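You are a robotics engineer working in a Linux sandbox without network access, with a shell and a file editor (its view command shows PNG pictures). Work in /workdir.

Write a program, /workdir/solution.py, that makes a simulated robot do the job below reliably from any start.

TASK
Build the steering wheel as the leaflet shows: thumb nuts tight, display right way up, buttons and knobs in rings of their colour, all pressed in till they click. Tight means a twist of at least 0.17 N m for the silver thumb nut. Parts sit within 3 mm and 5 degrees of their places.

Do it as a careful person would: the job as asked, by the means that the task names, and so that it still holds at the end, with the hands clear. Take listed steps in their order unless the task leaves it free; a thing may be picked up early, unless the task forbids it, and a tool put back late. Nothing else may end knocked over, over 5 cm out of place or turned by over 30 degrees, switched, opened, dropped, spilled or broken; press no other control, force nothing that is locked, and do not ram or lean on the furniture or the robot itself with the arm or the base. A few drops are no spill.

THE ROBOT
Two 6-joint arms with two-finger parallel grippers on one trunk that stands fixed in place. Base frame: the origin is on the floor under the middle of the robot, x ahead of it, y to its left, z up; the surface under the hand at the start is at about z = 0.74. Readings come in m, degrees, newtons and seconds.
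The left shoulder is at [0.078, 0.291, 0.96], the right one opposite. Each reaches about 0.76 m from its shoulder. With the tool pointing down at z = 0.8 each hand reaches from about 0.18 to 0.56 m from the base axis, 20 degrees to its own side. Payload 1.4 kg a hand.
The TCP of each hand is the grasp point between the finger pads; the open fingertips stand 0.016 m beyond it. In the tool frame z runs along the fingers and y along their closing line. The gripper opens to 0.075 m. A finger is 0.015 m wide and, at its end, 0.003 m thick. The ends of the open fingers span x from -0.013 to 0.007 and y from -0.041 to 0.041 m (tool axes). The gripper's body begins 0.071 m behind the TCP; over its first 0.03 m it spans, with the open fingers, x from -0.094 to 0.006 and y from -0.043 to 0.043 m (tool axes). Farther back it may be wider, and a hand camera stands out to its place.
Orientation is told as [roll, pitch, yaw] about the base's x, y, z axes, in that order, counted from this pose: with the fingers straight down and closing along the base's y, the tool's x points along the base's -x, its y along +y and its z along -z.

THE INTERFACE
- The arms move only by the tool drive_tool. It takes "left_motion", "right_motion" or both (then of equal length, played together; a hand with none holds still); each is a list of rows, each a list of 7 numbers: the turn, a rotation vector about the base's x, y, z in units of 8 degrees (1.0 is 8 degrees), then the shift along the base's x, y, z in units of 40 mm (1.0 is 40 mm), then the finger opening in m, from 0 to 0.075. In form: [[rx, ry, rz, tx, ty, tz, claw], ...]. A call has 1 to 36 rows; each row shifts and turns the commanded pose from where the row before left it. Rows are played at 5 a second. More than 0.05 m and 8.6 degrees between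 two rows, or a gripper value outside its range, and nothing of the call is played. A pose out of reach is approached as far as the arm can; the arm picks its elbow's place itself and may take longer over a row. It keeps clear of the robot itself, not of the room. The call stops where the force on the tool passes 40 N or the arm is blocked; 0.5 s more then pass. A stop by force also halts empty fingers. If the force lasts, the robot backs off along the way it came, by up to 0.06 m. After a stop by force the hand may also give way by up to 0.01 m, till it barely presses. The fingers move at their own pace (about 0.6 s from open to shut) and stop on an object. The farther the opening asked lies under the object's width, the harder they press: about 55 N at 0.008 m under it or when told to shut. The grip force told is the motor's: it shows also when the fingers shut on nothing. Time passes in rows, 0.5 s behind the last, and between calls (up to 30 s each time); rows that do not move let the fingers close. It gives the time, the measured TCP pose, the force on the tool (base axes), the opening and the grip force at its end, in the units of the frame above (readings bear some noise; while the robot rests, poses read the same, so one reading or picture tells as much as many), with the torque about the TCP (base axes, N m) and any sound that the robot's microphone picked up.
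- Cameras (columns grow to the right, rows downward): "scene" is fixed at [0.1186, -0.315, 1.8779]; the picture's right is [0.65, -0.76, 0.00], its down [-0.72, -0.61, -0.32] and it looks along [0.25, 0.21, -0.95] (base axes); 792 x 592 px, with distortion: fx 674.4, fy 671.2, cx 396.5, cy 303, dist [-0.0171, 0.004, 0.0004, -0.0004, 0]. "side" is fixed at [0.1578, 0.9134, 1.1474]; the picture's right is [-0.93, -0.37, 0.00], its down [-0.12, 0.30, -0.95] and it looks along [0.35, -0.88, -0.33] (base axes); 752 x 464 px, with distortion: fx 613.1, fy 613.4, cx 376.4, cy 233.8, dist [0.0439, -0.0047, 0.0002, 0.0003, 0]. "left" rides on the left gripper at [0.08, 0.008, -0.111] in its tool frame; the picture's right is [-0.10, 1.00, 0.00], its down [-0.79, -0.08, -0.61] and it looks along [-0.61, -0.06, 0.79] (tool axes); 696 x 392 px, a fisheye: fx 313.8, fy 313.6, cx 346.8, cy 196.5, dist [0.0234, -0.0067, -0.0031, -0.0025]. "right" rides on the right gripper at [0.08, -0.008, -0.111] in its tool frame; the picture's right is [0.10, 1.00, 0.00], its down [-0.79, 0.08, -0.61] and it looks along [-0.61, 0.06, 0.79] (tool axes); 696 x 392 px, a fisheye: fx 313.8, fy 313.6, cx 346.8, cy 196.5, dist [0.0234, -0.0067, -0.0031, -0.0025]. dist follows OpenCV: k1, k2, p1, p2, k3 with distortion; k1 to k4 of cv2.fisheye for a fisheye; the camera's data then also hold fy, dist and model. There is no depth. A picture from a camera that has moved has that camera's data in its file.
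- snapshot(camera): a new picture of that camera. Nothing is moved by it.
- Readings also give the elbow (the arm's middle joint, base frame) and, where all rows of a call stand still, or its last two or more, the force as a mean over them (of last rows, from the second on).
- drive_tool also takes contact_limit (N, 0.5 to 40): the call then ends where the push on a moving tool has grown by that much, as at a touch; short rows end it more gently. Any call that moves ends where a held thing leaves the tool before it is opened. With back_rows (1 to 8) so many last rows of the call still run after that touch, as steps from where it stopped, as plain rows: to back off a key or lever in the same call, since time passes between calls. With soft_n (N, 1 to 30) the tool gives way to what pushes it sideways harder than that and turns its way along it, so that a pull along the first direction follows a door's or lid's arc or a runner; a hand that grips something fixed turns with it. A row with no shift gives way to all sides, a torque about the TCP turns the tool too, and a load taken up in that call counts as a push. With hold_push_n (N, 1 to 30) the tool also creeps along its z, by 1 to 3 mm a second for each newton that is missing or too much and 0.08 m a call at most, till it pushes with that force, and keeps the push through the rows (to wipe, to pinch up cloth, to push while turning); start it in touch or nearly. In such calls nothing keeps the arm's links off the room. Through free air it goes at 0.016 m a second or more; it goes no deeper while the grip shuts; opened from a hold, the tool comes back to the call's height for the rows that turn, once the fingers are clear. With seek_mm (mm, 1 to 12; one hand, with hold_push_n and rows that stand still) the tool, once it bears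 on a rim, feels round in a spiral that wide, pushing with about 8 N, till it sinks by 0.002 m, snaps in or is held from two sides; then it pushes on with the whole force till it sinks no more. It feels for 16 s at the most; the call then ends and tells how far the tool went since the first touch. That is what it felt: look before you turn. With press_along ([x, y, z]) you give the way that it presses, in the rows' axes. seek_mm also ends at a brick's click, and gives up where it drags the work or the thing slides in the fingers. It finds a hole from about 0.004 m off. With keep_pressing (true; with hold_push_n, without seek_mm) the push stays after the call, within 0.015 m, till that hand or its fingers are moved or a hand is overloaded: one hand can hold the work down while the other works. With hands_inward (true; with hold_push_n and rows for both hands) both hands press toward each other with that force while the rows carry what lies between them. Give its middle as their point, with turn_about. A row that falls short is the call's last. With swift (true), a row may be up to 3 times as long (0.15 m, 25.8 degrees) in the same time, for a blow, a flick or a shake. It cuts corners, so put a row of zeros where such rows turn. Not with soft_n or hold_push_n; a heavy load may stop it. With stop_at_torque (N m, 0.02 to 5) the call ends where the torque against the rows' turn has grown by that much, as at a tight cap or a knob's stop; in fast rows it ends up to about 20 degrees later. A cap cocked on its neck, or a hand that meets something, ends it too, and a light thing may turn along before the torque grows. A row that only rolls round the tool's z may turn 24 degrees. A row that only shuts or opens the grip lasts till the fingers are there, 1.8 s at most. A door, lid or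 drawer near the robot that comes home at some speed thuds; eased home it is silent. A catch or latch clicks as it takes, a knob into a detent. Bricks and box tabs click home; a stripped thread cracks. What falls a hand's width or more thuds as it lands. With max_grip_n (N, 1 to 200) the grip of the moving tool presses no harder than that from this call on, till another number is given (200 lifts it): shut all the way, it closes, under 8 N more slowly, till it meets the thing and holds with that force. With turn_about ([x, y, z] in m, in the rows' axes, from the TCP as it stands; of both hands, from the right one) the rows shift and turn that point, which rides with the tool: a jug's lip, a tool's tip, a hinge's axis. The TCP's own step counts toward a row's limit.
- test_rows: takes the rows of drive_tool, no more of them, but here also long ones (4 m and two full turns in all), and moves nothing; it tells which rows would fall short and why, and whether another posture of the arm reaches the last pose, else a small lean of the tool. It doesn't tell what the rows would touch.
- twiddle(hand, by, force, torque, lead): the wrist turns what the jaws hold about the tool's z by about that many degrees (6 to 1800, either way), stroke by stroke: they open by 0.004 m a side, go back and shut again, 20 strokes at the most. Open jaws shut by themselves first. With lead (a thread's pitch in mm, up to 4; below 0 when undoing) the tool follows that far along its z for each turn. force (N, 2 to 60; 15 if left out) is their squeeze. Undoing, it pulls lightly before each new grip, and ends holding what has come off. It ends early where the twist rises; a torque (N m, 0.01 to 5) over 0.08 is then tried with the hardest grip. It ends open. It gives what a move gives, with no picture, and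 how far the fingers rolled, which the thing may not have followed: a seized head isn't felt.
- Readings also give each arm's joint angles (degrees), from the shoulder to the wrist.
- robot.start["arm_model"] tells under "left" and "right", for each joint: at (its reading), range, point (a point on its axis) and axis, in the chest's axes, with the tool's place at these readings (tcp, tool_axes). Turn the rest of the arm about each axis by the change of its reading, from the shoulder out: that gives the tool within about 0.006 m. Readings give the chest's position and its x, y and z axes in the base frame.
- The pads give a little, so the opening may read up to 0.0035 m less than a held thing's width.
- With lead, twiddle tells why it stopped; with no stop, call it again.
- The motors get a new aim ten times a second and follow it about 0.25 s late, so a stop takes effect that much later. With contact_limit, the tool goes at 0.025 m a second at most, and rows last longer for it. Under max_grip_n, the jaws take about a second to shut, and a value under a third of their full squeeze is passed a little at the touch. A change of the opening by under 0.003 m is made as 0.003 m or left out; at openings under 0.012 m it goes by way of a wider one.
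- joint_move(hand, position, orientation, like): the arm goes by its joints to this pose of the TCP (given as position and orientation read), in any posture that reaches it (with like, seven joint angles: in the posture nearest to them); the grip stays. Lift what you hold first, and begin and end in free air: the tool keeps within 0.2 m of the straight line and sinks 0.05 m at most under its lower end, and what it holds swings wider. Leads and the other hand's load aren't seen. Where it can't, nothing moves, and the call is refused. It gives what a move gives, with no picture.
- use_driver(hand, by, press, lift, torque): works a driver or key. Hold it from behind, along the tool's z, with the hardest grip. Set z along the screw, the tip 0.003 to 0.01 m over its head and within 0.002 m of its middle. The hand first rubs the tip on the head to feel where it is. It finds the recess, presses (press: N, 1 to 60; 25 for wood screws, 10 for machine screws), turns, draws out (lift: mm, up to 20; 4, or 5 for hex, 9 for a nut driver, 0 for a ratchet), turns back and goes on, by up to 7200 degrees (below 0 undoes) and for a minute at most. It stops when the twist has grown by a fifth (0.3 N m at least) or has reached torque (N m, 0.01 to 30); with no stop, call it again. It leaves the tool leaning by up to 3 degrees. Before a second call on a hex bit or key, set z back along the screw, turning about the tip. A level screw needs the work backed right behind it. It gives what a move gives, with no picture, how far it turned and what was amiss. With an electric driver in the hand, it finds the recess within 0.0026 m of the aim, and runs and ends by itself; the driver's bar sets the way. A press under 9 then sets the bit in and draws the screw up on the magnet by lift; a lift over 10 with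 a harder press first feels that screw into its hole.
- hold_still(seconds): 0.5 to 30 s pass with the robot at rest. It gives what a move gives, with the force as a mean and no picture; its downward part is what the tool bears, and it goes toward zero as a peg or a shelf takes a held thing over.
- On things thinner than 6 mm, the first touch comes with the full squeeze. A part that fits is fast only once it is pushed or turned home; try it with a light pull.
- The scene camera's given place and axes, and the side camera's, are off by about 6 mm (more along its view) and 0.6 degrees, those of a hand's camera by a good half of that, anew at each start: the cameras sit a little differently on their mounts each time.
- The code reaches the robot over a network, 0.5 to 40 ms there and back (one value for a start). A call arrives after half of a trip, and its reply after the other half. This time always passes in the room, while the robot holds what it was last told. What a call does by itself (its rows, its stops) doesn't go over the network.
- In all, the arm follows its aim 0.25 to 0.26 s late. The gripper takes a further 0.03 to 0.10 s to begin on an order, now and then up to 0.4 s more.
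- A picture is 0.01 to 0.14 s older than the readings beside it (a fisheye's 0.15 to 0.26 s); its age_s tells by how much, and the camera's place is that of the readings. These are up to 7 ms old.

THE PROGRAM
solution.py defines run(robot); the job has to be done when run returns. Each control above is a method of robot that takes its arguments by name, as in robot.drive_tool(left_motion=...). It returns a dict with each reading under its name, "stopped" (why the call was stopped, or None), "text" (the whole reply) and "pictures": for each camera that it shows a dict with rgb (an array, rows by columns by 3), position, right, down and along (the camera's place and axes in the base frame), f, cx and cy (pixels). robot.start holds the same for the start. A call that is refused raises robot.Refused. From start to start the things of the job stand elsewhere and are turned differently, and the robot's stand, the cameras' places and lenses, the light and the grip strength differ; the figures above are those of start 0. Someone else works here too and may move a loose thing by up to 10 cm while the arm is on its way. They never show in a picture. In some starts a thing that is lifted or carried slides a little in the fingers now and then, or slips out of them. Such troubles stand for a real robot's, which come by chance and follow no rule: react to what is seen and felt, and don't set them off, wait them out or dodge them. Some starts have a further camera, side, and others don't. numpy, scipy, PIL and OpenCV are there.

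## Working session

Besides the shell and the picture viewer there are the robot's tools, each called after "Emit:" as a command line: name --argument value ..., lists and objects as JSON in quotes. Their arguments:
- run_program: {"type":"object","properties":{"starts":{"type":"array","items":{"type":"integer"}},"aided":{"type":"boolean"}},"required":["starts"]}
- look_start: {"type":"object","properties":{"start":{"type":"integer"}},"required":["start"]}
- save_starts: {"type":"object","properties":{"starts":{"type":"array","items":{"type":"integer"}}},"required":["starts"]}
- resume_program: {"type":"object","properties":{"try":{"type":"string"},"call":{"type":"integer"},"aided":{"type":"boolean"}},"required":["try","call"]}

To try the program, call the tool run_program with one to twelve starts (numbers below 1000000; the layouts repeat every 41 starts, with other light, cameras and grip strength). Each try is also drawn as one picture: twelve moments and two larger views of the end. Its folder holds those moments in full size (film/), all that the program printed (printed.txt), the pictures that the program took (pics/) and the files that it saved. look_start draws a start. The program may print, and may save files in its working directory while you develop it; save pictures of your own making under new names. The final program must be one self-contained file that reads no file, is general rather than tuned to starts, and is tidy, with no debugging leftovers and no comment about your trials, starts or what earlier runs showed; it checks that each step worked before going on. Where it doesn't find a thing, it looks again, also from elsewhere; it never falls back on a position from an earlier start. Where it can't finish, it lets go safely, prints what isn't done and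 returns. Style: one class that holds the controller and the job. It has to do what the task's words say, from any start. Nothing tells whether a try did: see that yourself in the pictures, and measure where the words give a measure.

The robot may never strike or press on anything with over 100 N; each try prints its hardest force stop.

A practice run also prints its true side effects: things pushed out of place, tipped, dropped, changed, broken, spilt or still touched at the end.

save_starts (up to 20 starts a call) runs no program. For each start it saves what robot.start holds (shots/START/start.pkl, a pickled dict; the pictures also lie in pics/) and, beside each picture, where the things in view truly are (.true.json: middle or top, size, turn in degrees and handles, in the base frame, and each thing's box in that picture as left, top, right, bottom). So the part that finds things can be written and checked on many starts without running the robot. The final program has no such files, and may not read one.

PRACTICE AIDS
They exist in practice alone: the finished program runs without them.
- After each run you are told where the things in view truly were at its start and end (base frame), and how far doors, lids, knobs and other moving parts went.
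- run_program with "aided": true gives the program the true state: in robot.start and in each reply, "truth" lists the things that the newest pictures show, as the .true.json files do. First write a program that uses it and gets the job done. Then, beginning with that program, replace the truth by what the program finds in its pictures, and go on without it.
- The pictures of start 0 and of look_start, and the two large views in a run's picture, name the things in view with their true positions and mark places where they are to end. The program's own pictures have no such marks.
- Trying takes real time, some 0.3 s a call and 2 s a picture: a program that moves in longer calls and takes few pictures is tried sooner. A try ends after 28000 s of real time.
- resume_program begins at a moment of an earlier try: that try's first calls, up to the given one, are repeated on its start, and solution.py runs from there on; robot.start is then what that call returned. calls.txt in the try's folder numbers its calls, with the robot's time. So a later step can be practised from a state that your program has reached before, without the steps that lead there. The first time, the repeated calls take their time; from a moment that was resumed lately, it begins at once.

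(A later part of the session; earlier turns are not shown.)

View /workdir/v/a.png

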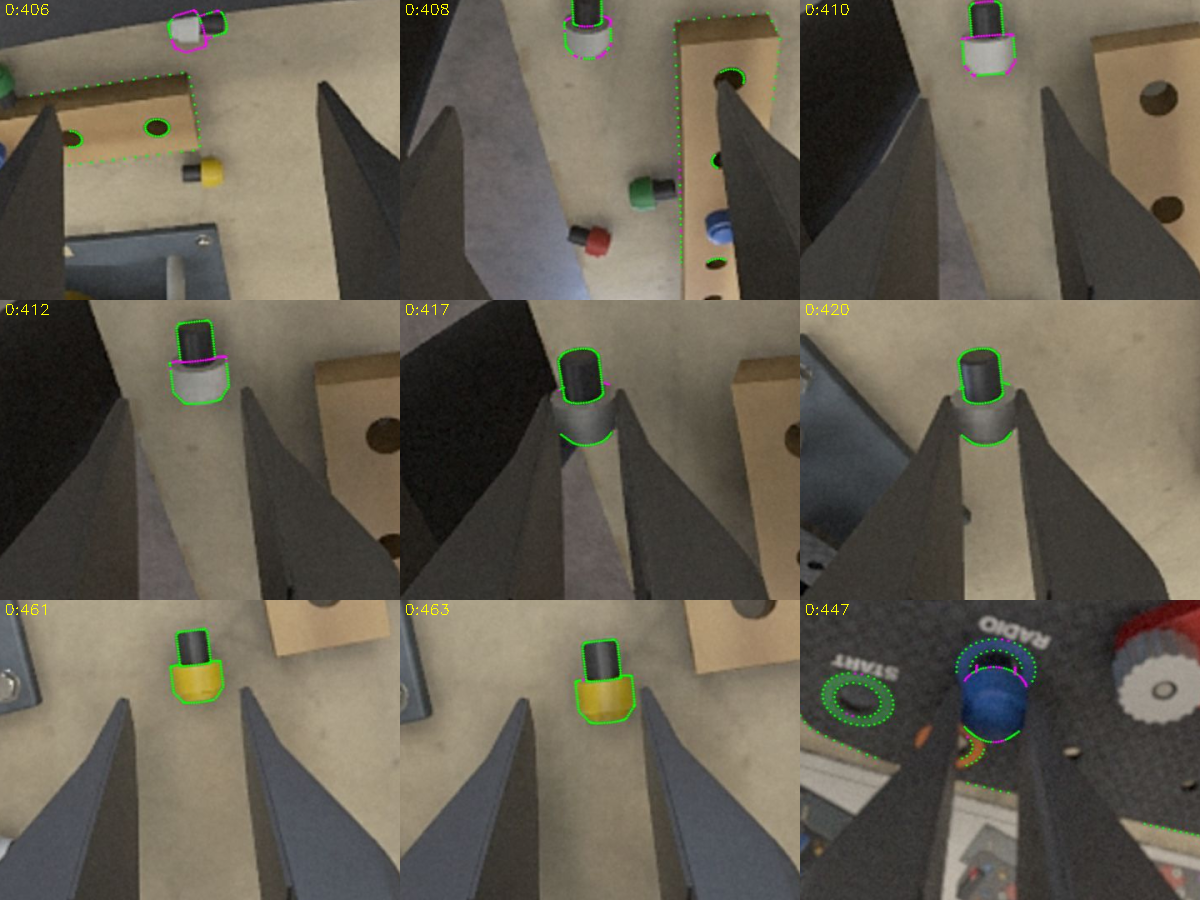

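```bash
cd /workdir; F='s/sd \[[^]]*\]//'; dev/L 018 0 486 525 170 | grep -v "see . rack\|see . wheel\|d [lr] n[0-9]* t[0-9]* F .* w\(7[45]\|3[01]\)" | sed "$F" | tail -32; echo; grep "TROUBLE\|====" runs/018_start0/log.txt | sed -n '25,34p'; grep "TROUBLE\|====" runs/018_start12/log.txt | cut -c1-60 | tail -52 | paste - - - | column -t -s$'\t'
```

```text
[503] see r orange button ok 0.74/0.77 n116 [0.6 0.1 0.1 0.4 -0.2 0.1]  | true [556 -107 835] y162 t1 bel-true [1.5 -1.8 -2.4] y16 t1
[503] look_at_work -> (([0.4, 3.3, 31.9]), 'tilt 0.9')
[504] d r n5 t1153 F [0. -0.2 1.5] tz 0.02 w16.5 g55 
[505] see r orange button ok 0.92 n116 [0.4 0.2 -0.1 -0.1 0.3 0.1]  | true [557 -110 825] y161 t0 bel-true [2.3 0.7 -1.7] y16 t0
[505] look_at_work -> (([2.1, 0.7, 21.6]), 'tilt 0.4')
[506] d r n6 t1156 F [-0.8 -0.3 1.3] tz 0.03 w16.5 g55 
[507] d r n9 t1159 {'contact_limit': 4} F [-0.7 0.5 3.] tz -0.06 w16.5 g55 row 9: TOUCH 
[508] see r orange button ok 0.52/0.58 n53 [0. -0. 0. -0.1 -0.1 -0.]  | true [560 -109 806] y161 t2 bel-true [2.2 0.4 -0.7] y16 t1
[508] look_at_work -> (([4.9, 1. , 3.2]), 'tilt 1.1')
[508] height_over_seat -> 3.2
[509] d r n6 t1162 {'hold_push_n': 20} F [-7.2 -0.9 20.8] tz -0.2 w16.5 g55 
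[510] d r n6 t1164 {'hold_push_n': 30} F [-8. -1.4 25.7] tz -0.21 w16.5 g55 row 5: the force on the tool passed its limit at 40 N (the readings are from after the stop) 
[511] d r n6 t1165 {'hold_push_n': 2} F [1.8 1.2 2.6] tz -0.04 w16.5 g55 
[511] release 
[512] d r n1 t1167 F [-2.3 -0. 4.2] tz -0.07 w27.7 g0 
[513] d r n6 t1169 F [0.2 0. -2.] tz 0.02 w27.7 g0 
[514] seen_at_seat -> (([0.1, -0.3, 0.4, 0.9, -0.5, 0.1]), '| true [560 -109 804] y161 t0 bel-true [-2.5 -1.2 -2.2] y-89 t0')
[514] press_with_tips 
[515] d r n9 t1172 F [-0.5 -0.6 0.5] tz -0.06 w0.0 g43 
[517] d r n8 t1174 F [-0.7 0.2 1.4] tz -0.03 w0.0 g42 
[518] d r n9 t1176 {'contact_limit': 4} F [2.7 0.1 3.1] tz 0.01 w0.0 g42 row 7: TOUCH 
[519] d r n6 t1178 {'hold_push_n': 18} F [-2.3 -0.5 14.6] tz 0.01 w0.0 g42 {'heard': 'snap'}
[520] d r n6 t1179 {'hold_push_n': 30} F [-5.5 -1.8 26.2] tz -0.01 w0.0 g43 
[521] d r n6 t1181 F [-2.2 -0.3 -0.6] tz -0.01 w0.0 g42 
[522] seen_at_seat -> (([0. , 0. , -0.1, 0. , 0.2, 0.1]), '| true [560 -109 803] y161 t0 bel-true [-2.5 -1.2 -1.2] y-89 t0')
[522] ==== red button t1181
[522] plan -> left cost 0.41 tool [221 -40 761 -3 -15 0] rel pitch 58 w18.0 seat
[523] d r n24 t1187 F [1. -0.8 1.2] tz -0.01 w0.0 g42 
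[524] TROUBLE in travel the arm was stopped on its way
[524] recover 
[525] ==== green button t1194
[525] plan -> left cost 1.68 tool [246 -1 757 5 0 -1] rel pitch 90 w18.0 place [358 -36 749 120 90]

[635] TROUBLE in insert the yellow button does not go in
[642] ==== red button  t1447
[649] TROUBLE in inspect the red button is not where it was
[650] ==== green button  t1468
[660] TROUBLE in pick the fingers met something beside the green button
[661] ==== white button  t1488
[672] TROUBLE in pick the fingers met something beside the white button
[673] ==== yellow button  t1514
[692] ==== yellow button  t1542
[703] TROUBLE in pick the fingers met something beside the yellow buttonbash: column: command not found
```

```bash
cd /workdir && ls && wc -l src/*.py dev/* 2>/dev/null && ls runs | tail -20
```

```text
build.py
dev
pics
runs
shots
solution.py
src
start0
v
     70 src/p1_geom.py
     87 src/p2_prims.py
    178 src/p3_vision.py
    122 src/p4_arm.py
    258 src/p5_parts.py
    139 src/p6_find.py
    333 src/p7_core.py
    187 src/p8_job.py
    334 src/p9_steps.py
      3 dev/L
     17 dev/M
      0 dev/__pycache__
     37 dev/aid.py
     42 dev/aid2.py
     17 dev/bel.py
   1499 dev/cal.pkl
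     28 dev/cal1.py
     41 dev/cal2.py
     26 dev/cam.py
     59 dev/core.py
     21 dev/d1.py
     21 dev/d2.py
     29 dev/d3.py
     51 dev/e1.py
     20 dev/e2.py
     62 dev/e3.py
     13 dev/e4.py
     27 dev/e5.py
     25 dev/e6.py
     11 dev/e7.py
     27 dev/ex.py
     16 dev/g1.py
     20 dev/g2.py
    128 dev/hook.py
     20 dev/j1.py
     49 dev/jig.pkl
     55 dev/jig3.pkl
      7 dev/jigs.pkl
     32 dev/kin.py
     16 dev/kin0.py
     26 dev/lb.py
     27 dev/lf.py
     25 dev/lg.py
     21 dev/lj.py
     14 dev/lj2.py
     37 dev/lj3.py
     34 dev/ls.py
     29 dev/lw.py
     34 dev/lw2.py
      8 dev/m2.py
     15 dev/mont.py
     48 dev/p1.py
     27 dev/p2.py
     12 dev/r1.py
      8 dev/s2.py
     12 dev/sheet.py
     51 dev/smoke.py
     10 dev/t1.py
     19 dev/t2.py
     27 dev/t3.py
     16 dev/t4.py
     16 dev/tab.py
      2 dev/wheel.pkl
      0 dev/worlds
     10 dev/z1.py
   4655 total
```

```bash
cd /workdir && cat src/p1_geom.py src/p2_prims.py src/p4_arm.py
```

```text
"""Builds the steering wheel of the leaflet with two soft arms and their hand cameras."""
import itertools
import math

import cv2
import numpy as np
from scipy.spatial import ConvexHull
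from scipy.spatial.transform import Rotation

MM = 0.001
UP = np.array([0.0, 0.0, 1.0])
HANDS = ("left", "right")


# ---------------------------------------------------------------- poses

def turn(vector):
    """The rotation matrix of a rotation vector in radians."""
    return cv2.Rodrigues(np.asarray(vector, float).reshape(3, 1))[0]


def turn_of(matrix):
    return Rotation.from_matrix(matrix[:3, :3]).as_rotvec()


def pose(position=(0, 0, 0), matrix=None):
    result = np.eye(4)
    result[:3, 3] = position
    if matrix is not None:
        result[:3, :3] = matrix
    return result


def shift(x=0.0, y=0.0, z=0.0):
    return pose((x, y, z))


def spin(axis, degrees):
    """A pose that only turns, about the axis "x", "y" or "z"."""
    return pose(matrix=turn(np.eye(3)["xyz".index(axis)] * math.radians(degrees)))


def inverse(T):
    return pose(-T[:3, :3].T @ T[:3, 3], T[:3, :3].T)


def carry(T, points):
    return np.asarray(points, float) @ T[:3, :3].T + T[:3, 3]


def nudge(T, step):
    """The pose T shifted by step[:3] and turned about its own origin by step[3:]."""
    return pose(T[:3, 3] + step[:3], turn(step[3:]) @ T[:3, :3])


def step_between(A, B):
    """The step that nudges A to B."""
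    return np.r_[B[:3, 3] - A[:3, 3], turn_of(B[:3, :3] @ A[:3, :3].T)]


def heading(vector):
    return math.degrees(math.atan2(vector[1], vector[0]))


def wrap(degrees, period=360.0):
    return (degrees + period / 2) % period - period / 2


def unit(v):
    return v / (np.linalg.norm(v, axis=-1, keepdims=True) + 1e-12)


# ---------------------------------------------------------------- shapes (given in mm)

def circle(x, y, radius, count=20):
    angles = np.arange(count) * 2 * math.pi / count
    return np.stack([x + radius * np.cos(angles), y + radius * np.sin(angles)], 1)


def rounded(corners, radius, count=16):
    """The outline around circles at these corners, anticlockwise."""
    points = np.concatenate([circle(x, y, radius, count) for x, y in corners])
    return points[ConvexHull(points).vertices]


def rectangle(x0, x1, y0, y1):
    return np.array([(x0, y0), (x1, y0), (x1, y1), (x0, y1)], float)


def mirrored(right_half):
    half = np.array(right_half, float)
    return np.concatenate([half, half[::-1] * (-1, 1)])


def at_height(outline, z):
    return np.column_stack([outline, np.full(len(outline), z)])


def mark(outline, z, contrast, spacing=0.012):
    """A level edge that shows all round. Contrast weighs the logarithms of red, green and blue:
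    the sum is about 1 or more higher inside the outline than outside."""
    return {"kind": "mark", "points": at_height(outline, z) * MM, "contrast": contrast, "spacing": spacing}


def wall(outline, z0, z1, contrast, spacing=0.02):
    """The silhouette of a flat piece of any outline."""
    return {**mark(outline, z1, contrast, spacing), "kind": "wall", "depth": (z1 - z0) * MM}


def solid(points, contrast=None, spacing=0.012):
    """A convex body: it hides what is behind it, and with a contrast its silhouette is an edge."""
    points = np.asarray(points, float) * MM
    planes = np.unique(ConvexHull(points).equations.round(9), axis=0)
    return {"kind": "solid", "points": points, "planes": planes, "contrast": contrast, "spacing": spacing}


def prism(outline, z0, z1, contrast=None, spacing=0.012):
    return solid(np.concatenate([at_height(outline, z0), at_height(outline, z1)]), contrast, spacing)


def moved_planes(T, planes):
    normals = planes[:, :3] @ T[:3, :3].T
    return np.column_stack([normals, planes[:, 3] - normals @ T[:3, 3]])


def moved_shape(T, shape):
    return [{**feature, "points": carry(T, feature["points"]),
             **({"planes": moved_planes(T, feature["planes"])} if "planes" in feature else {})} for feature in shape]


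def screens_of(shape, T):
    return [moved_planes(T, feature["planes"]) for feature in shape if feature["kind"] == "solid"]


def halo(outline, z, gap):
    """Points all round an outline, a gap outside it; several gaps take turns."""
    points, directions = along_loop(at_height(outline, z), cv2.arcLength(outline.astype(np.float32), True) / 60)
    return (points + np.resize(gap, (len(points), 1)) * np.cross(directions, UP)) * MM


def patch(outline, z, colour, weight=1.0, inset=2.0, without=()):
    """Points that show a colour: they fill a level outline, but for the outlines to do without."""
    def depth(polygon, point):
        return cv2.pointPolygonTest(polygon.astype(np.float32), point, True)

    step = math.sqrt(cv2.contourArea(outline.astype(np.float32)) / 50)
    xs, ys = (np.arange(low + (high - low) % step / 2, high, step) for low, high in zip(outline.min(0), outline.max(0)))
    points = [(x, y) for x, y in [*itertools.product(xs, ys), *halo(outline, z, -inset)[::2, :2] / MM]
              if depth(outline, (x, y)) > 0.9 * inset and all(depth(gap, (x, y)) < -inset for gap in without)]
    return at_height(np.array(points), z) * MM, colour, weight


def ball(radius, z):
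    """Points spread evenly over a sphere."""
    heights, angles = np.linspace(-0.97, 0.97, 40), 2.4 * np.arange(40)
    rings = np.sqrt(1 - heights ** 2)
    return (radius * np.stack([rings * np.cos(angles), rings * np.sin(angles), heights], 1) + z * UP) * MM


# ---------------------------------------------------------------- the arms

TOOL_DOWN = np.diag([-1.0, 1.0, -1.0, 1.0])
UPPER_ARM, FOREARM, FOREARM_BEND = 0.264, math.hypot(0.245, 0.06), math.atan2(0.06, 0.245)
LINKS = (((0, 0, 0), 2), ((0.02, 0, 0), 1), ((0, 0, UPPER_ARM), 1), ((0.245, 0, 0.06), 1), ((0.074, 0, 0), 2), ((0, 0, 0), 0))
WRIST_TO_TOOL = pose((0.1663, 0, -0.044), [[0, 0, 1], [0, 1, 0], [-1, 0, 0]])
LOWEST_ANGLES = np.radians([-100, -80, -70, -84, -80, -114])
HIGHEST_ANGLES = np.radians([100, 110, 62, 84, 80, 114])
PAD = np.array([0.0, 0.0, 9 * MM])
FINGER_TIPS = np.array([(7, 0, 15), (4.5, 0, 16), (-4, 0, 16)]) * MM


def side_of(hand):
    return 1.0 if hand == "left" else -1.0


def other(hand):
    return HANDS[hand == "left"]


def shoulder_of(hand):
    return np.array([0.06, 0.3 * side_of(hand), 0.96])


def tool_pose(position, yaw, pitch):
    """A tool that points down; with a positive pitch its fingers lean away from its camera."""
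    return pose(position) @ spin("z", yaw) @ spin("y", -pitch) @ TOOL_DOWN


def arm_pose(hand, angles):
    """The tool's pose at these joint angles, and a point and the direction of each joint's axis."""
    T, axes = pose(shoulder_of(hand)), []
    for (offset, axis), angle in zip(LINKS, angles):
        T = T @ pose(offset, turn(np.eye(3)[axis] * angle))
        axes.append((T[:3, 3], T[:3, axis]))
    return T @ WRIST_TO_TOOL, axes


def arm_angles(hand, poses):
    """The joint angles for one tool pose or many; beyond its reach the arm is stretched."""
    wrist = poses @ inverse(WRIST_TO_TOOL)
    x, y, z = np.moveaxis(wrist[..., :3, 3] - shoulder_of(hand), -1, 0)
    swing = np.arctan2(y, x)
    cos, sin = np.cos(swing)[..., None], np.sin(swing)[..., None]
    out = cos * wrist[..., 0, :3] + sin * wrist[..., 1, :3]
    across = cos * wrist[..., 1, :3] - sin * wrist[..., 0, :3]
    up = wrist[..., 2, :3]
    lean, dip = np.arcsin(np.clip(across[..., 0], -1, 1)), np.arctan2(-up[..., 0], out[..., 0])
    roll = np.arctan2(-across[..., 2], across[..., 1])
    far, high = np.hypot(x, y) - 0.02 - 0.074 * np.cos(dip), z + 0.074 * np.sin(dip)
    bend = np.arccos(np.clip((far ** 2 + high ** 2 - UPPER_ARM ** 2 - FOREARM ** 2) / (2 * UPPER_ARM * FOREARM), -1, 1))
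    lift = np.arctan2(far, high) - np.arctan2(FOREARM * np.sin(bend), UPPER_ARM + FOREARM * np.cos(bend))
    elbow = bend + FOREARM_BEND - math.pi / 2
    return np.stack([swing, lift, elbow, dip - lift - elbow, lean, roll], -1)


def joint_room(angles):
    """Degrees to the nearest limit of a joint."""
    return np.degrees(np.minimum(angles - LOWEST_ANGLES, HIGHEST_ANGLES - angles).min(-1))


def told_tool(reply, hand):
    matrix = Rotation.from_euler("xyz", reply[hand + "_orientation"], degrees=True).as_matrix()
    return pose(reply[hand + "_position"], matrix) @ TOOL_DOWN


def finger_edges(opening):
    """The outlines of the fingers as their own camera sees them."""
    outline = np.array([(7, 22.1, -48), (7, 18, -38), (7, 11.2, -22), (7, 6.7, -10), (7, 4.65, 3), (7, 2.8, 13), (7, 1.2, 14.7),
                        (4.5, 0, 15.5), (-5.8, 0, 13), (-17.4, 0.1, 0), (-36.1, 1.4, -20)]) * MM + (0, opening / 2, 0)
    return [{"kind": "mark", "points": points, "contrast": (-0.7, -0.7, 0), "spacing": 0.008}
            for points in (outline, outline[::-1] * (1, -1, 1))]


def gripper_solids(opening):
    finger = np.array([(7, 0, 16), (-4, 0, 16), (7, 2.5, 16), (-4, 2.5, 16), (7, 0, -62), (7, 28, -62), (-75, 0, -62), (-75, 26, -62)])
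    finger = finger + (0, opening / 2 / MM, 0)
    return [solid(finger), solid(finger * (1, -1, 1)), prism(rectangle(-94, 12, -70, 70), -90, -56)]


def link_solids(axes):
    """The upper arm, the forearm and the wrist, from the joints' axes."""
    joints = [axes[index][0] / MM for index in (1, 2, 3, 4)]
    return [solid(np.concatenate([ball(50, 0)[::3] / MM + end for end in ends])) for ends in zip(joints, joints[1:])]


def gripper_points(opening):
    """Points on the fingers, and points on the gripper's body, its camera and the wrist."""
    half = opening / 2 / MM
    sections = ((16, -4, 3), (8, -10, 4), (0, -17, 5), (-10, -26, 7), (-22, -38, 11), (-38, -58, 18), (-55, -90, 28))
    fingers = [(x, side * (half + y), z) for z, back, thick in sections for side in (1, -1)
               for x, y in ((7, 0), (7, thick), ((7 + back) / 2, thick), (back, 0), (back, thick / 2))]
    body = [(x, y, -62) for x in (-94, -40, 12) for y in (-45, -15, 15, 45)]
    body += [(x, y, z) for x in (-94, 12) for y in (-45, 0, 45) for z in (-100, -190)]
    body += [(x, y, z) for x in (70, 103) for y in (-22, 0, 22) for z in (-104, -137)] + [(40, 0, -125)]
    return np.array(fingers) * MM, np.array(body) * MM


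def box_around(points, yaw=0.0, faces=()):
    """The planes of an eight-sided column up to the top of these points, cut by further faces."""
    angles = np.radians(yaw + 45 * np.arange(8))
    normals = np.array([*np.stack([np.cos(angles), np.sin(angles), np.zeros(8)], 1), UP, *faces])
    return {"planes": np.column_stack([normals, -(points @ normals.T).max(0)]), "middle": points.mean(0),
            "size": np.linalg.norm(points - points.mean(0), axis=1).max()}


def clearance(poses, points, boxes, enough=0.05):
    """For each of many poses, how far these points that ride on it stay off the boxes."""
    gaps = np.full(len(poses), enough)
    extent = np.linalg.norm(points, axis=1).max()
    for box in boxes:
        near = np.linalg.norm(poses[:, :3, 3] - box["middle"], axis=1) < box["size"] + extent + enough
        planes = (box["planes"] @ poses[near]).astype(np.float32)
        heights = planes[..., :3] @ points.T.astype(np.float32) + planes[..., 3:]
        gaps[near] = np.minimum(gaps[near], heights.max(1).min(1))
    return gaps


def lowest(poses, points):
    return (poses[:, 2, :3] @ points.T).min(1) + poses[:, 2, 3]
```

```bash
cd /workdir && cat src/p5_parts.py
```

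```text
# ---------------------------------------------------------------- the things of the job
# The jig's frame has its origin on the table under the hub, x to the right and y away from the robot.
# A part's frame has its origin on the face that comes to rest, with z up.

TABLE = 0.74
STUDS = ((27, 10), (-27, 10), (0, -26))
STUD_TIP = 82
DARK = np.array([-0.7, -0.7, -0.7])
SILVER = ((0.8, 0.8, 1.2), (-7, 0, 7))
WOOD = (5, 0, -5)
RINGS = {"white": (-62, 36), "blue": (62, 36), "yellow": (-65, 72), "orange": (65, 72), "red": (-98, 62),
         "green": (98, 62), "purple": (-54, -36), "gold": (54, -36)}
KNOBS = ("purple", "gold")
BUTTONS = tuple(colour for colour in RINGS if colour not in KNOBS)
RING_CONTRAST = {"red": (2, 0, 0), "yellow": (0.9, 0.9, 0), "white": (0.5, 0.5, 0.5), "green": (0, 2, 0),
                 "orange": (1.4, 0, 0), "blue": (0, 0, 2), "purple": (1, 0, 1.5), "gold": (0.9, 0.9, 0)}
CAP_CONTRAST = {"red": (2, -2, 0), "yellow": (0.7, 0.7, -1.4), "white": SILVER, "green": (-2, 2, 0),
                "orange": (1.3, 0, -1.3), "blue": (-1, 0, 1), "purple": (0, -1.5, 1.5), "gold": (0.7, 0.7, -1.4)}
ANY_TURN = tuple(range(0, 360, 15))


def holes(centres, radius, z, contrast=(-1, -1, -1)):
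    return [mark(circle(x, y, radius), z, contrast, 0.005) for x, y in centres]


def box_outline(half_x, half_y, radius):
    return rounded(rectangle(radius - half_x, half_x - radius, radius - half_y, half_y - radius), radius)


def turned_body(profile, contrast):
    """A convex body of revolution from pairs of radius and height."""
    return solid(np.concatenate([at_height(circle(0, 0, radius), z) for radius, z in profile]), contrast, 0.005)


def lying(height, axis="y", tilt=0.0, odds=1.0):
    """A way to rest on a level top, and how readily it is believed."""
    return shift(z=height * MM) @ spin(axis, tilt), odds


def pinches(outline, yaws, most_slant):
    """Where two fingers can pinch a convex outline: middle, yaw, width, and the friction angle that it takes."""
    points, tangents = along_loop(at_height(outline, 0), 0.5)
    found = []
    for yaw in yaws:
        frame = spin("z", yaw)[:2, :2]
        flat, normals = points[:, :2] @ frame, np.cross(tangents, UP)[:, :2] @ frame
        middle = (flat[:, 0].min() + flat[:, 0].max()) / 2
        for along in middle + np.arange(-42, 43, 2.0):
            covered = np.flatnonzero(abs(flat[:, 0] - along) < 5)
            if not flat[:, 0].min() + 7 < along < flat[:, 0].max() - 7:
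                continue
            nearness = 0.03 * abs(flat[covered, 0] - along)
            first, second = covered[np.argmax(flat[covered, 1] - nearness)], covered[np.argmin(flat[covered, 1] + nearness)]
            line = unit(flat[first] - flat[second])
            slant = math.degrees(math.acos(np.clip(min(line @ normals[first], -line @ normals[second]), -1, 1)))
            width = flat[first, 1] - flat[second, 1]
            if slant <= most_slant and width < 65:
                found.append((frame @ (along, (flat[first, 1] + flat[second, 1]) / 2), yaw, width, slant))
    return found


def holds(places, low, pitches=range(-16, 57, 4)):
    """Tool poses for these pinches at all pitches, with the fingers' lowest point at the height low."""
    tips = FINGER_TIPS - PAD
    pitched = [tool_pose((0, 0, 0), 0, pitch) for pitch in pitches]
    pitched = np.array([shift(z=low * MM - (tips @ T[2, :3]).min()) @ T @ pose(-PAD) for T in pitched])
    poses = np.concatenate([shift(x * MM, y * MM) @ spin("z", yaw) @ pitched for (x, y), yaw, _, _ in places])
    widths, slants = np.repeat([place[2:] for place in places], len(pitched), axis=0).T
    offsets = np.repeat([np.linalg.norm(place[0]) for place in places], len(pitched))
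    fault = slants / 50 + offsets / 400 + np.tile((np.array(pitches) - 8.0) ** 2, len(places)) / 4000
    return {"poses": poses, "widths": widths * MM, "fault": fault, "lying": np.zeros(len(poses), bool)}


def outline_holds(outline, low, yaws):
    """For each yaw, the pinches that take the least friction, near the middle and towards both ends."""
    best = {}
    for place in pinches(outline, yaws, 36):
        key = place[1], round(place[0][0] / 24)
        cost = place[3] + 0.1 * abs(place[0][0] - 24 * key[1])
        if key not in best or cost < best[key][0]:
            best[key] = cost, place
    return holds([place for _, place in best.values()], low)


def round_holds(radius, height, low):
    """Ways to hold a round part that stands, and one that lies with its x downward; the steepest of these can seat it."""
    ways = holds([((0, 0), yaw, 2 * radius, 0) for yaw in ANY_TURN], low)
    for yaw, pitch in [(0, pitch) for pitch in range(54, 111, 4)] + [(180, -pitch) for pitch in range(46, 103, 4)]:
        T = tool_pose((0, 0, 0), yaw, pitch)
        tips, pad = carry(T, FINGER_TIPS), carry(T, PAD)
        z = max(height / 2 * MM - pad[2], 1.2 * MM - tips[:, 2].min()) if 0 < pitch < 78 else height / 2 * MM - pad[2]
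        more = {"poses": shift(x=(radius - 1.2) * MM - tips[:, 0].max(), z=z) @ T, "widths": 2 * radius * MM,
                "fault": 0.3 + (abs(pitch) - 64) ** 2 / 4000 * (0 < pitch < 78), "lying": True}
        ways = {key: np.concatenate([ways[key], [more[key]]]) for key in ways}
    return ways


def long_holds(outline):
    return outline_holds(outline, 2.5, [side + offset for side in (0, 180) for offset in (-42, -34, -26, -18, 0, 18, 26, 34, 42)])


def thing(name, shape, paint, around, rests, turns=(0,), **more):
    """A thing's edges, its colours, points just off it, its ways to rest and the turns that leave it the same."""
    return {"name": name, "shape": shape, "paint": paint, "halo": around, "turns": turns,
            "rests": [T for T, _ in rests], "odds": [odds for _, odds in rests], "proud": 0.0, **more}


def jig():
    base, hub, label = rectangle(-139.8, 139.8, -85.1, 39.5), circle(0, 0, 37, 48), rectangle(-30.3, 30.3, -82.9, -69.4)
    shape = [wall(base, 0, 7, (-2.2, 0, 1.2)), mark(label, 7, (1.6, 0.4, -0.6)), mark(hub, 40, SILVER),
             prism(base, 0, 6.8), prism(circle(0, 0, 36.5), 34, 39.8), prism(circle(0, 0, 27), 7, 34)]
    shape += [prism(circle(x, -52.4, 6), 7, 58, ((1.5, 1, 0), (-5, 0, 6))) for x in (-105.4, 105.4)]
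    shape += [prism(circle(x, y, 3, 8), 40, STUD_TIP) for x, y in STUDS]
    shape += [prism(circle(x, y, 6.5, 8), 7, 10) for x in (-128, 128) for y in (-74, 28)]
    paint = [patch(base, 7, "grey", 1, 4, [circle(0, 0, 50), label]), patch(hub, 40, "white", 0.6)]
    return thing("jig", shape, paint, halo(base, 3, (6, 12, 20)), [lying(0)], top=(base, 7, "grey"))


def board(name, half_x, half_y, height, radius, centres, sockets, covered=()):
    """A wooden board with holes that parts stand in."""
    outline = rectangle(-half_x, half_x, -half_y, half_y)
    shape = [prism(outline, 0, height, WOOD, 0.02)] + holes(centres, radius, height)
    return thing(name, shape, [patch(outline, height, "wood", 1, 3, covered)], halo(outline, height / 2, (7, 13, 22)),
                 [lying(0)], top=(outline, height, "wood"),
                 sockets=[(kind, shift(x * MM, y * MM, height * MM) @ spin("z", yaw)) for kind, x, y, yaw in sockets])


def rack():
    centres = [(x, 0) for x in range(-120, 121, 48)]
    return board("rack", 140, 20, 18, 6.3, centres, [("button", x, y, 0) for x, y in centres])


def tray():
    centres = [(-95, 20), (-95, -20), (-37, 20), (-37, -20), (35, 32), (85, 32), (30, -32), (90, -32)]
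    sockets = [("grip", -95, 0, 90), ("grip", -37, 0, 90), ("display", 60, 32, 0), ("knob", 30, -32, 0), ("knob", 90, -32, 0)]
    return board("tray", 120, 60, 12, 3.8, centres, sockets, [rectangle(15, 105, 5, 60)])


def leaflet():
    sheet, rest = rectangle(-210, 210, 0, 297), lying(3, "x", 60)
    panels = [rectangle(112, 190, 18, 68), rectangle(20, 85, 28, 68), rectangle(-185, -125, 212, 232), rectangle(125, 178, 216, 238)]
    bench, _, _ = patch(rectangle(-210, 210, -30, 0), 1, "bench")
    paint = [patch(panel, 0, "dark") for panel in panels] + [patch(sheet, 0, "paper", 2, 4, panels)]
    return thing("leaflet", [prism(sheet, -4, 0, SILVER, 0.02)], paint + [(carry(inverse(rest[0]), bench), "bench", 2)],
                 halo(panels[0], 0, 12), [rest], ground="paper")


def paddle_bar():
    outline = mirrored([(8.8, -37.7), (14.3, -35.3), (34.1, -18.6), (39.2, -15.1), (46.6, -12.8), (76, -10), (78.3, -32.8),
                        (80.9, -34.9), (95.3, -30.4), (97.8, -22.8), (97.9, 24.8), (95.4, 32.7), (81.7, 37), (78.4, 36.3),
                        (76.5, 16.5), (37.4, 22)])
    pieces = (rectangle(-98, -77, -34, 36), rectangle(77, 98, -34, 36), rectangle(-77, 77, -11, 19),
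              np.array([(-38, -11), (-10, -37), (10, -37), (38, -11)]))
    shape = [wall(outline, 0, 4, (-0.9, 0, 0.9), 0.012)] + holes(STUDS, 3.45, 4, (1.2, 0, -1.2))
    lobes = [((x, y), yaw, 20, 0) for x in (-87.5, 87.5) for y in (-23, 27) for yaw in (90, -90)]
    return thing("paddle bar", shape + [prism(piece, 0.5, 3.9) for piece in pieces], [patch(outline, 4, "blue")],
                 halo(outline, 2, (4, 8)), [lying(22), lying(0, odds=0.8)], kind="plate", depth=(STUD_TIP - 40) * MM, seat=shift(z=40 * MM),
                 holds=holds(lobes, -5), blocks=rectangle(-60, 60, -40, 40))


def wheel_plate():
    outline = mirrored([(39.4, -61.8), (74.8, -62), (88.6, -63.2), (100.5, -65.7), (110.5, -67.4), (119.8, -63.4), (128, -56.7),
                        (130.3, -44.9), (130.9, -9.3), (130.2, 28.2), (128.1, 52.1), (121.5, 66.7), (112.2, 80.4),
                        (97.2, 85.7), (78.8, 89.1), (39.4, 89.7)])
    shape, paint = [wall(outline, 0, 4, DARK), prism(outline * 0.98, 0.5, 3.9)], [patch(outline, 4, "black", 1, 4)]
    for colour, (x, y) in RINGS.items():
        outer, inner = (14.5, 10.9) if colour in KNOBS else (11.25, 7.4)
        contrast = np.array(RING_CONTRAST[colour])
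        shape += [mark(circle(x, y, outer, 32), 4, contrast), mark(circle(x, y, inner, 32), 4, -contrast)]
        paint.append((at_height(circle(x, y, (outer + inner) / 2, 10), 4) * MM, colour, 0.06))
    rims = [((x, -8), yaw, 32, 0) for x in (-115, 115) for yaw in (90, -90)]
    return thing("wheel plate", shape, paint, halo(outline, 2, (5, 10, 18)), [lying(22), lying(0, odds=0.8)], top=(outline, 4, "black"),
                 kind="plate", depth=(STUD_TIP - 58) * MM, seat=shift(z=58 * MM), holds=holds(rims, -5), blocks=rectangle(-60, 60, -40, 40))


def triangle(name, colour, height, seat, low):
    outline = rounded(STUDS, 9.25, 24)
    if colour == "white":
        shape = [mark(outline, height, SILVER, 0.008), prism(outline, 0, height)]
    else:
        shape = [prism(outline, 0, height, (1.2, -1.2, 0), 0.008)]
    yaws = [side + offset for side in (0, 53.1, 126.9, 180, 233.1, 306.9) for offset in (-24, -12, 0, 12, 24)]
    return thing(name, shape + holes(STUDS, 3.35, height), [patch(outline, height, colour, 1, 2, [circle(*stud, 3) for stud in STUDS])],
                 halo(outline, height * 0.7, 6), [lying(0)], top=(outline, height, colour), kind="plate",
                 depth=(STUD_TIP - seat) * MM, seat=shift(z=seat * MM), holds=outline_holds(outline, low, yaws))


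def thumb_nut(number):
    outline = circle(0, 0, 11, 24)
    shape = [mark(outline, 12.5, SILVER, 0.005), prism(outline, 0, 12.5)] + holes([(0, 0)], 3.1, 12.5)
    paint = [patch(outline, 12.5, "white", 1, 1.5, [circle(0, 0, 3.5)]), patch(circle(0, 0, 1.6), 12.2, "dark", 0.4, 0)]
    return thing(f"thumb nut {number + 1}", shape, paint, halo(outline, 8, 7), [lying(0), lying(11, "y", 90, 0.75)], ANY_TURN,
                 kind="nut", depth=11 * MM, proud=6 * MM, seat=shift(*np.r_[STUDS[number], 70] * MM), holds=round_holds(11, 12.5, 2.5))


def button(colour):
    shape = [turned_body([(9, 0), (9, 9.3), (6, 13.1)], CAP_CONTRAST[colour]),
             turned_body([(4.7, -12.1), (5.55, -11), (5.55, 0)], (-1, -1, 0))]
    return thing(colour + " button", shape, [(ball(6, 6.5), colour, 1), (ball(3.3, -7.5), "dark", 0.5)], ball(17, 6.5),
                 [lying(9, "y", 90), lying(8.6, "y", 73), lying(12.1, odds=0.85), lying(13.1, "y", 180, 0.8)], ANY_TURN,
                 kind="button", depth=12 * MM, proud=1 * MM, seat=shift(*np.r_[RINGS[colour], 62] * MM), holds=round_holds(9, 9.3, 2))


def knob(colour):
    shape = [turned_body([(11.1, 0), (11.1, 11.3), (8.6, 14)], CAP_CONTRAST[colour]), prism(circle(0, 0, 4, 8), -8, 0)]
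    paint = [patch(circle(0, 0, 11), 7, colour)]
    return thing(colour + " knob", shape, paint, ball(20, 7), [lying(8), lying(11.1, "y", 90, 0.75), lying(8.4, "y", 49, 0.75), lying(14, "y", 180, 0.75)], ANY_TURN,
                 kind="knob", depth=8 * MM, proud=1 * MM, seat=shift(*np.r_[RINGS[colour], 62] * MM), holds=round_holds(11, 11.3, 2.5))


def display():
    outline, screen = box_outline(41, 21.5, 3), rectangle(-35.3, 35.3, -16.3, 10.9)
    shape = [prism(outline, 0, 15.5, (-0.7, -0.7, 0), 0.008), mark(screen, 15.5, (0, 1, 0))]
    paint = [patch(screen, 15.5, "screen"), patch(outline, 15.5, "dark", 1, 1.2, [screen])]
    return thing("display", shape + [prism(circle(x, 0, 3, 8), -8, 0) for x in (-25, 25)], paint, halo(outline, 10, 5),
                 [lying(8), lying(7.3, "x", 23, 0.85), lying(7.3, "x", -23, 0.85)],
                 kind="display", depth=8 * MM, proud=1.5 * MM, seat=shift(0, 62 * MM, 62 * MM), holds=long_holds(outline))


def grip(side):
    section = [(13, 0), (14, 6), (12, 13), (7, 18), (0, 20)]
    body = [(x, sign * y, z) for y, z in section for sign in (1, -1) for x in (-46, 46)]
    shape = [solid(body, (-1.5, 0, 0.7), 0.008)] + [prism(circle(x, 0, 3, 8), -8, 0) for x in (-20, 20)]
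    outline = box_outline(46, 14, 3)
    return thing(side + " grip", shape, [patch(outline, 9, "rubber", 1, 3)], halo(outline, 8, 7), [lying(8)], (0, 180),
                 kind="grip", depth=8 * MM, proud=1.5 * MM, seat=shift(-116 * MM * side_of(side), -10 * MM, 62 * MM) @ spin("z", 90), holds=long_holds(outline))


def make_fixtures():
    return [jig(), rack(), tray(), leaflet()]


def make_parts():
    """The parts in the leaflet's order, each with its seat on the jig and the ways to hold it."""
    plates = [paddle_bar(), triangle("spacer", "white", 14, 44, 3), wheel_plate(), triangle("clamp plate", "red", 8, 62, 1.5)]
    return (plates + [thumb_nut(number) for number in range(3)] + [button(colour) for colour in BUTTONS]
            + [knob(colour) for colour in KNOBS] + [display()] + [grip(side) for side in HANDS])


def corners_of(shape):
    return np.concatenate([feature["points"] for feature in shape])


def middle_of(item):
    return item["paint"][0][0].mean(0)


def lies(item, T):
    """Whether a round part is on its side."""
    return (item["turns"] is ANY_TURN) & (abs(T[..., 2, 2]) < 0.75)


def boxes_of(shape, T):
    """Boxes around the solids of a shape."""
    yaw, faces = heading(T[:3, 1]), [T[:3, 2]] * int(0.1 < T[2, 2] < 0.99)
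    return [box_around(carry(T, feature["points"]), yaw, faces) for feature in shape if feature["kind"] == "solid"]
```

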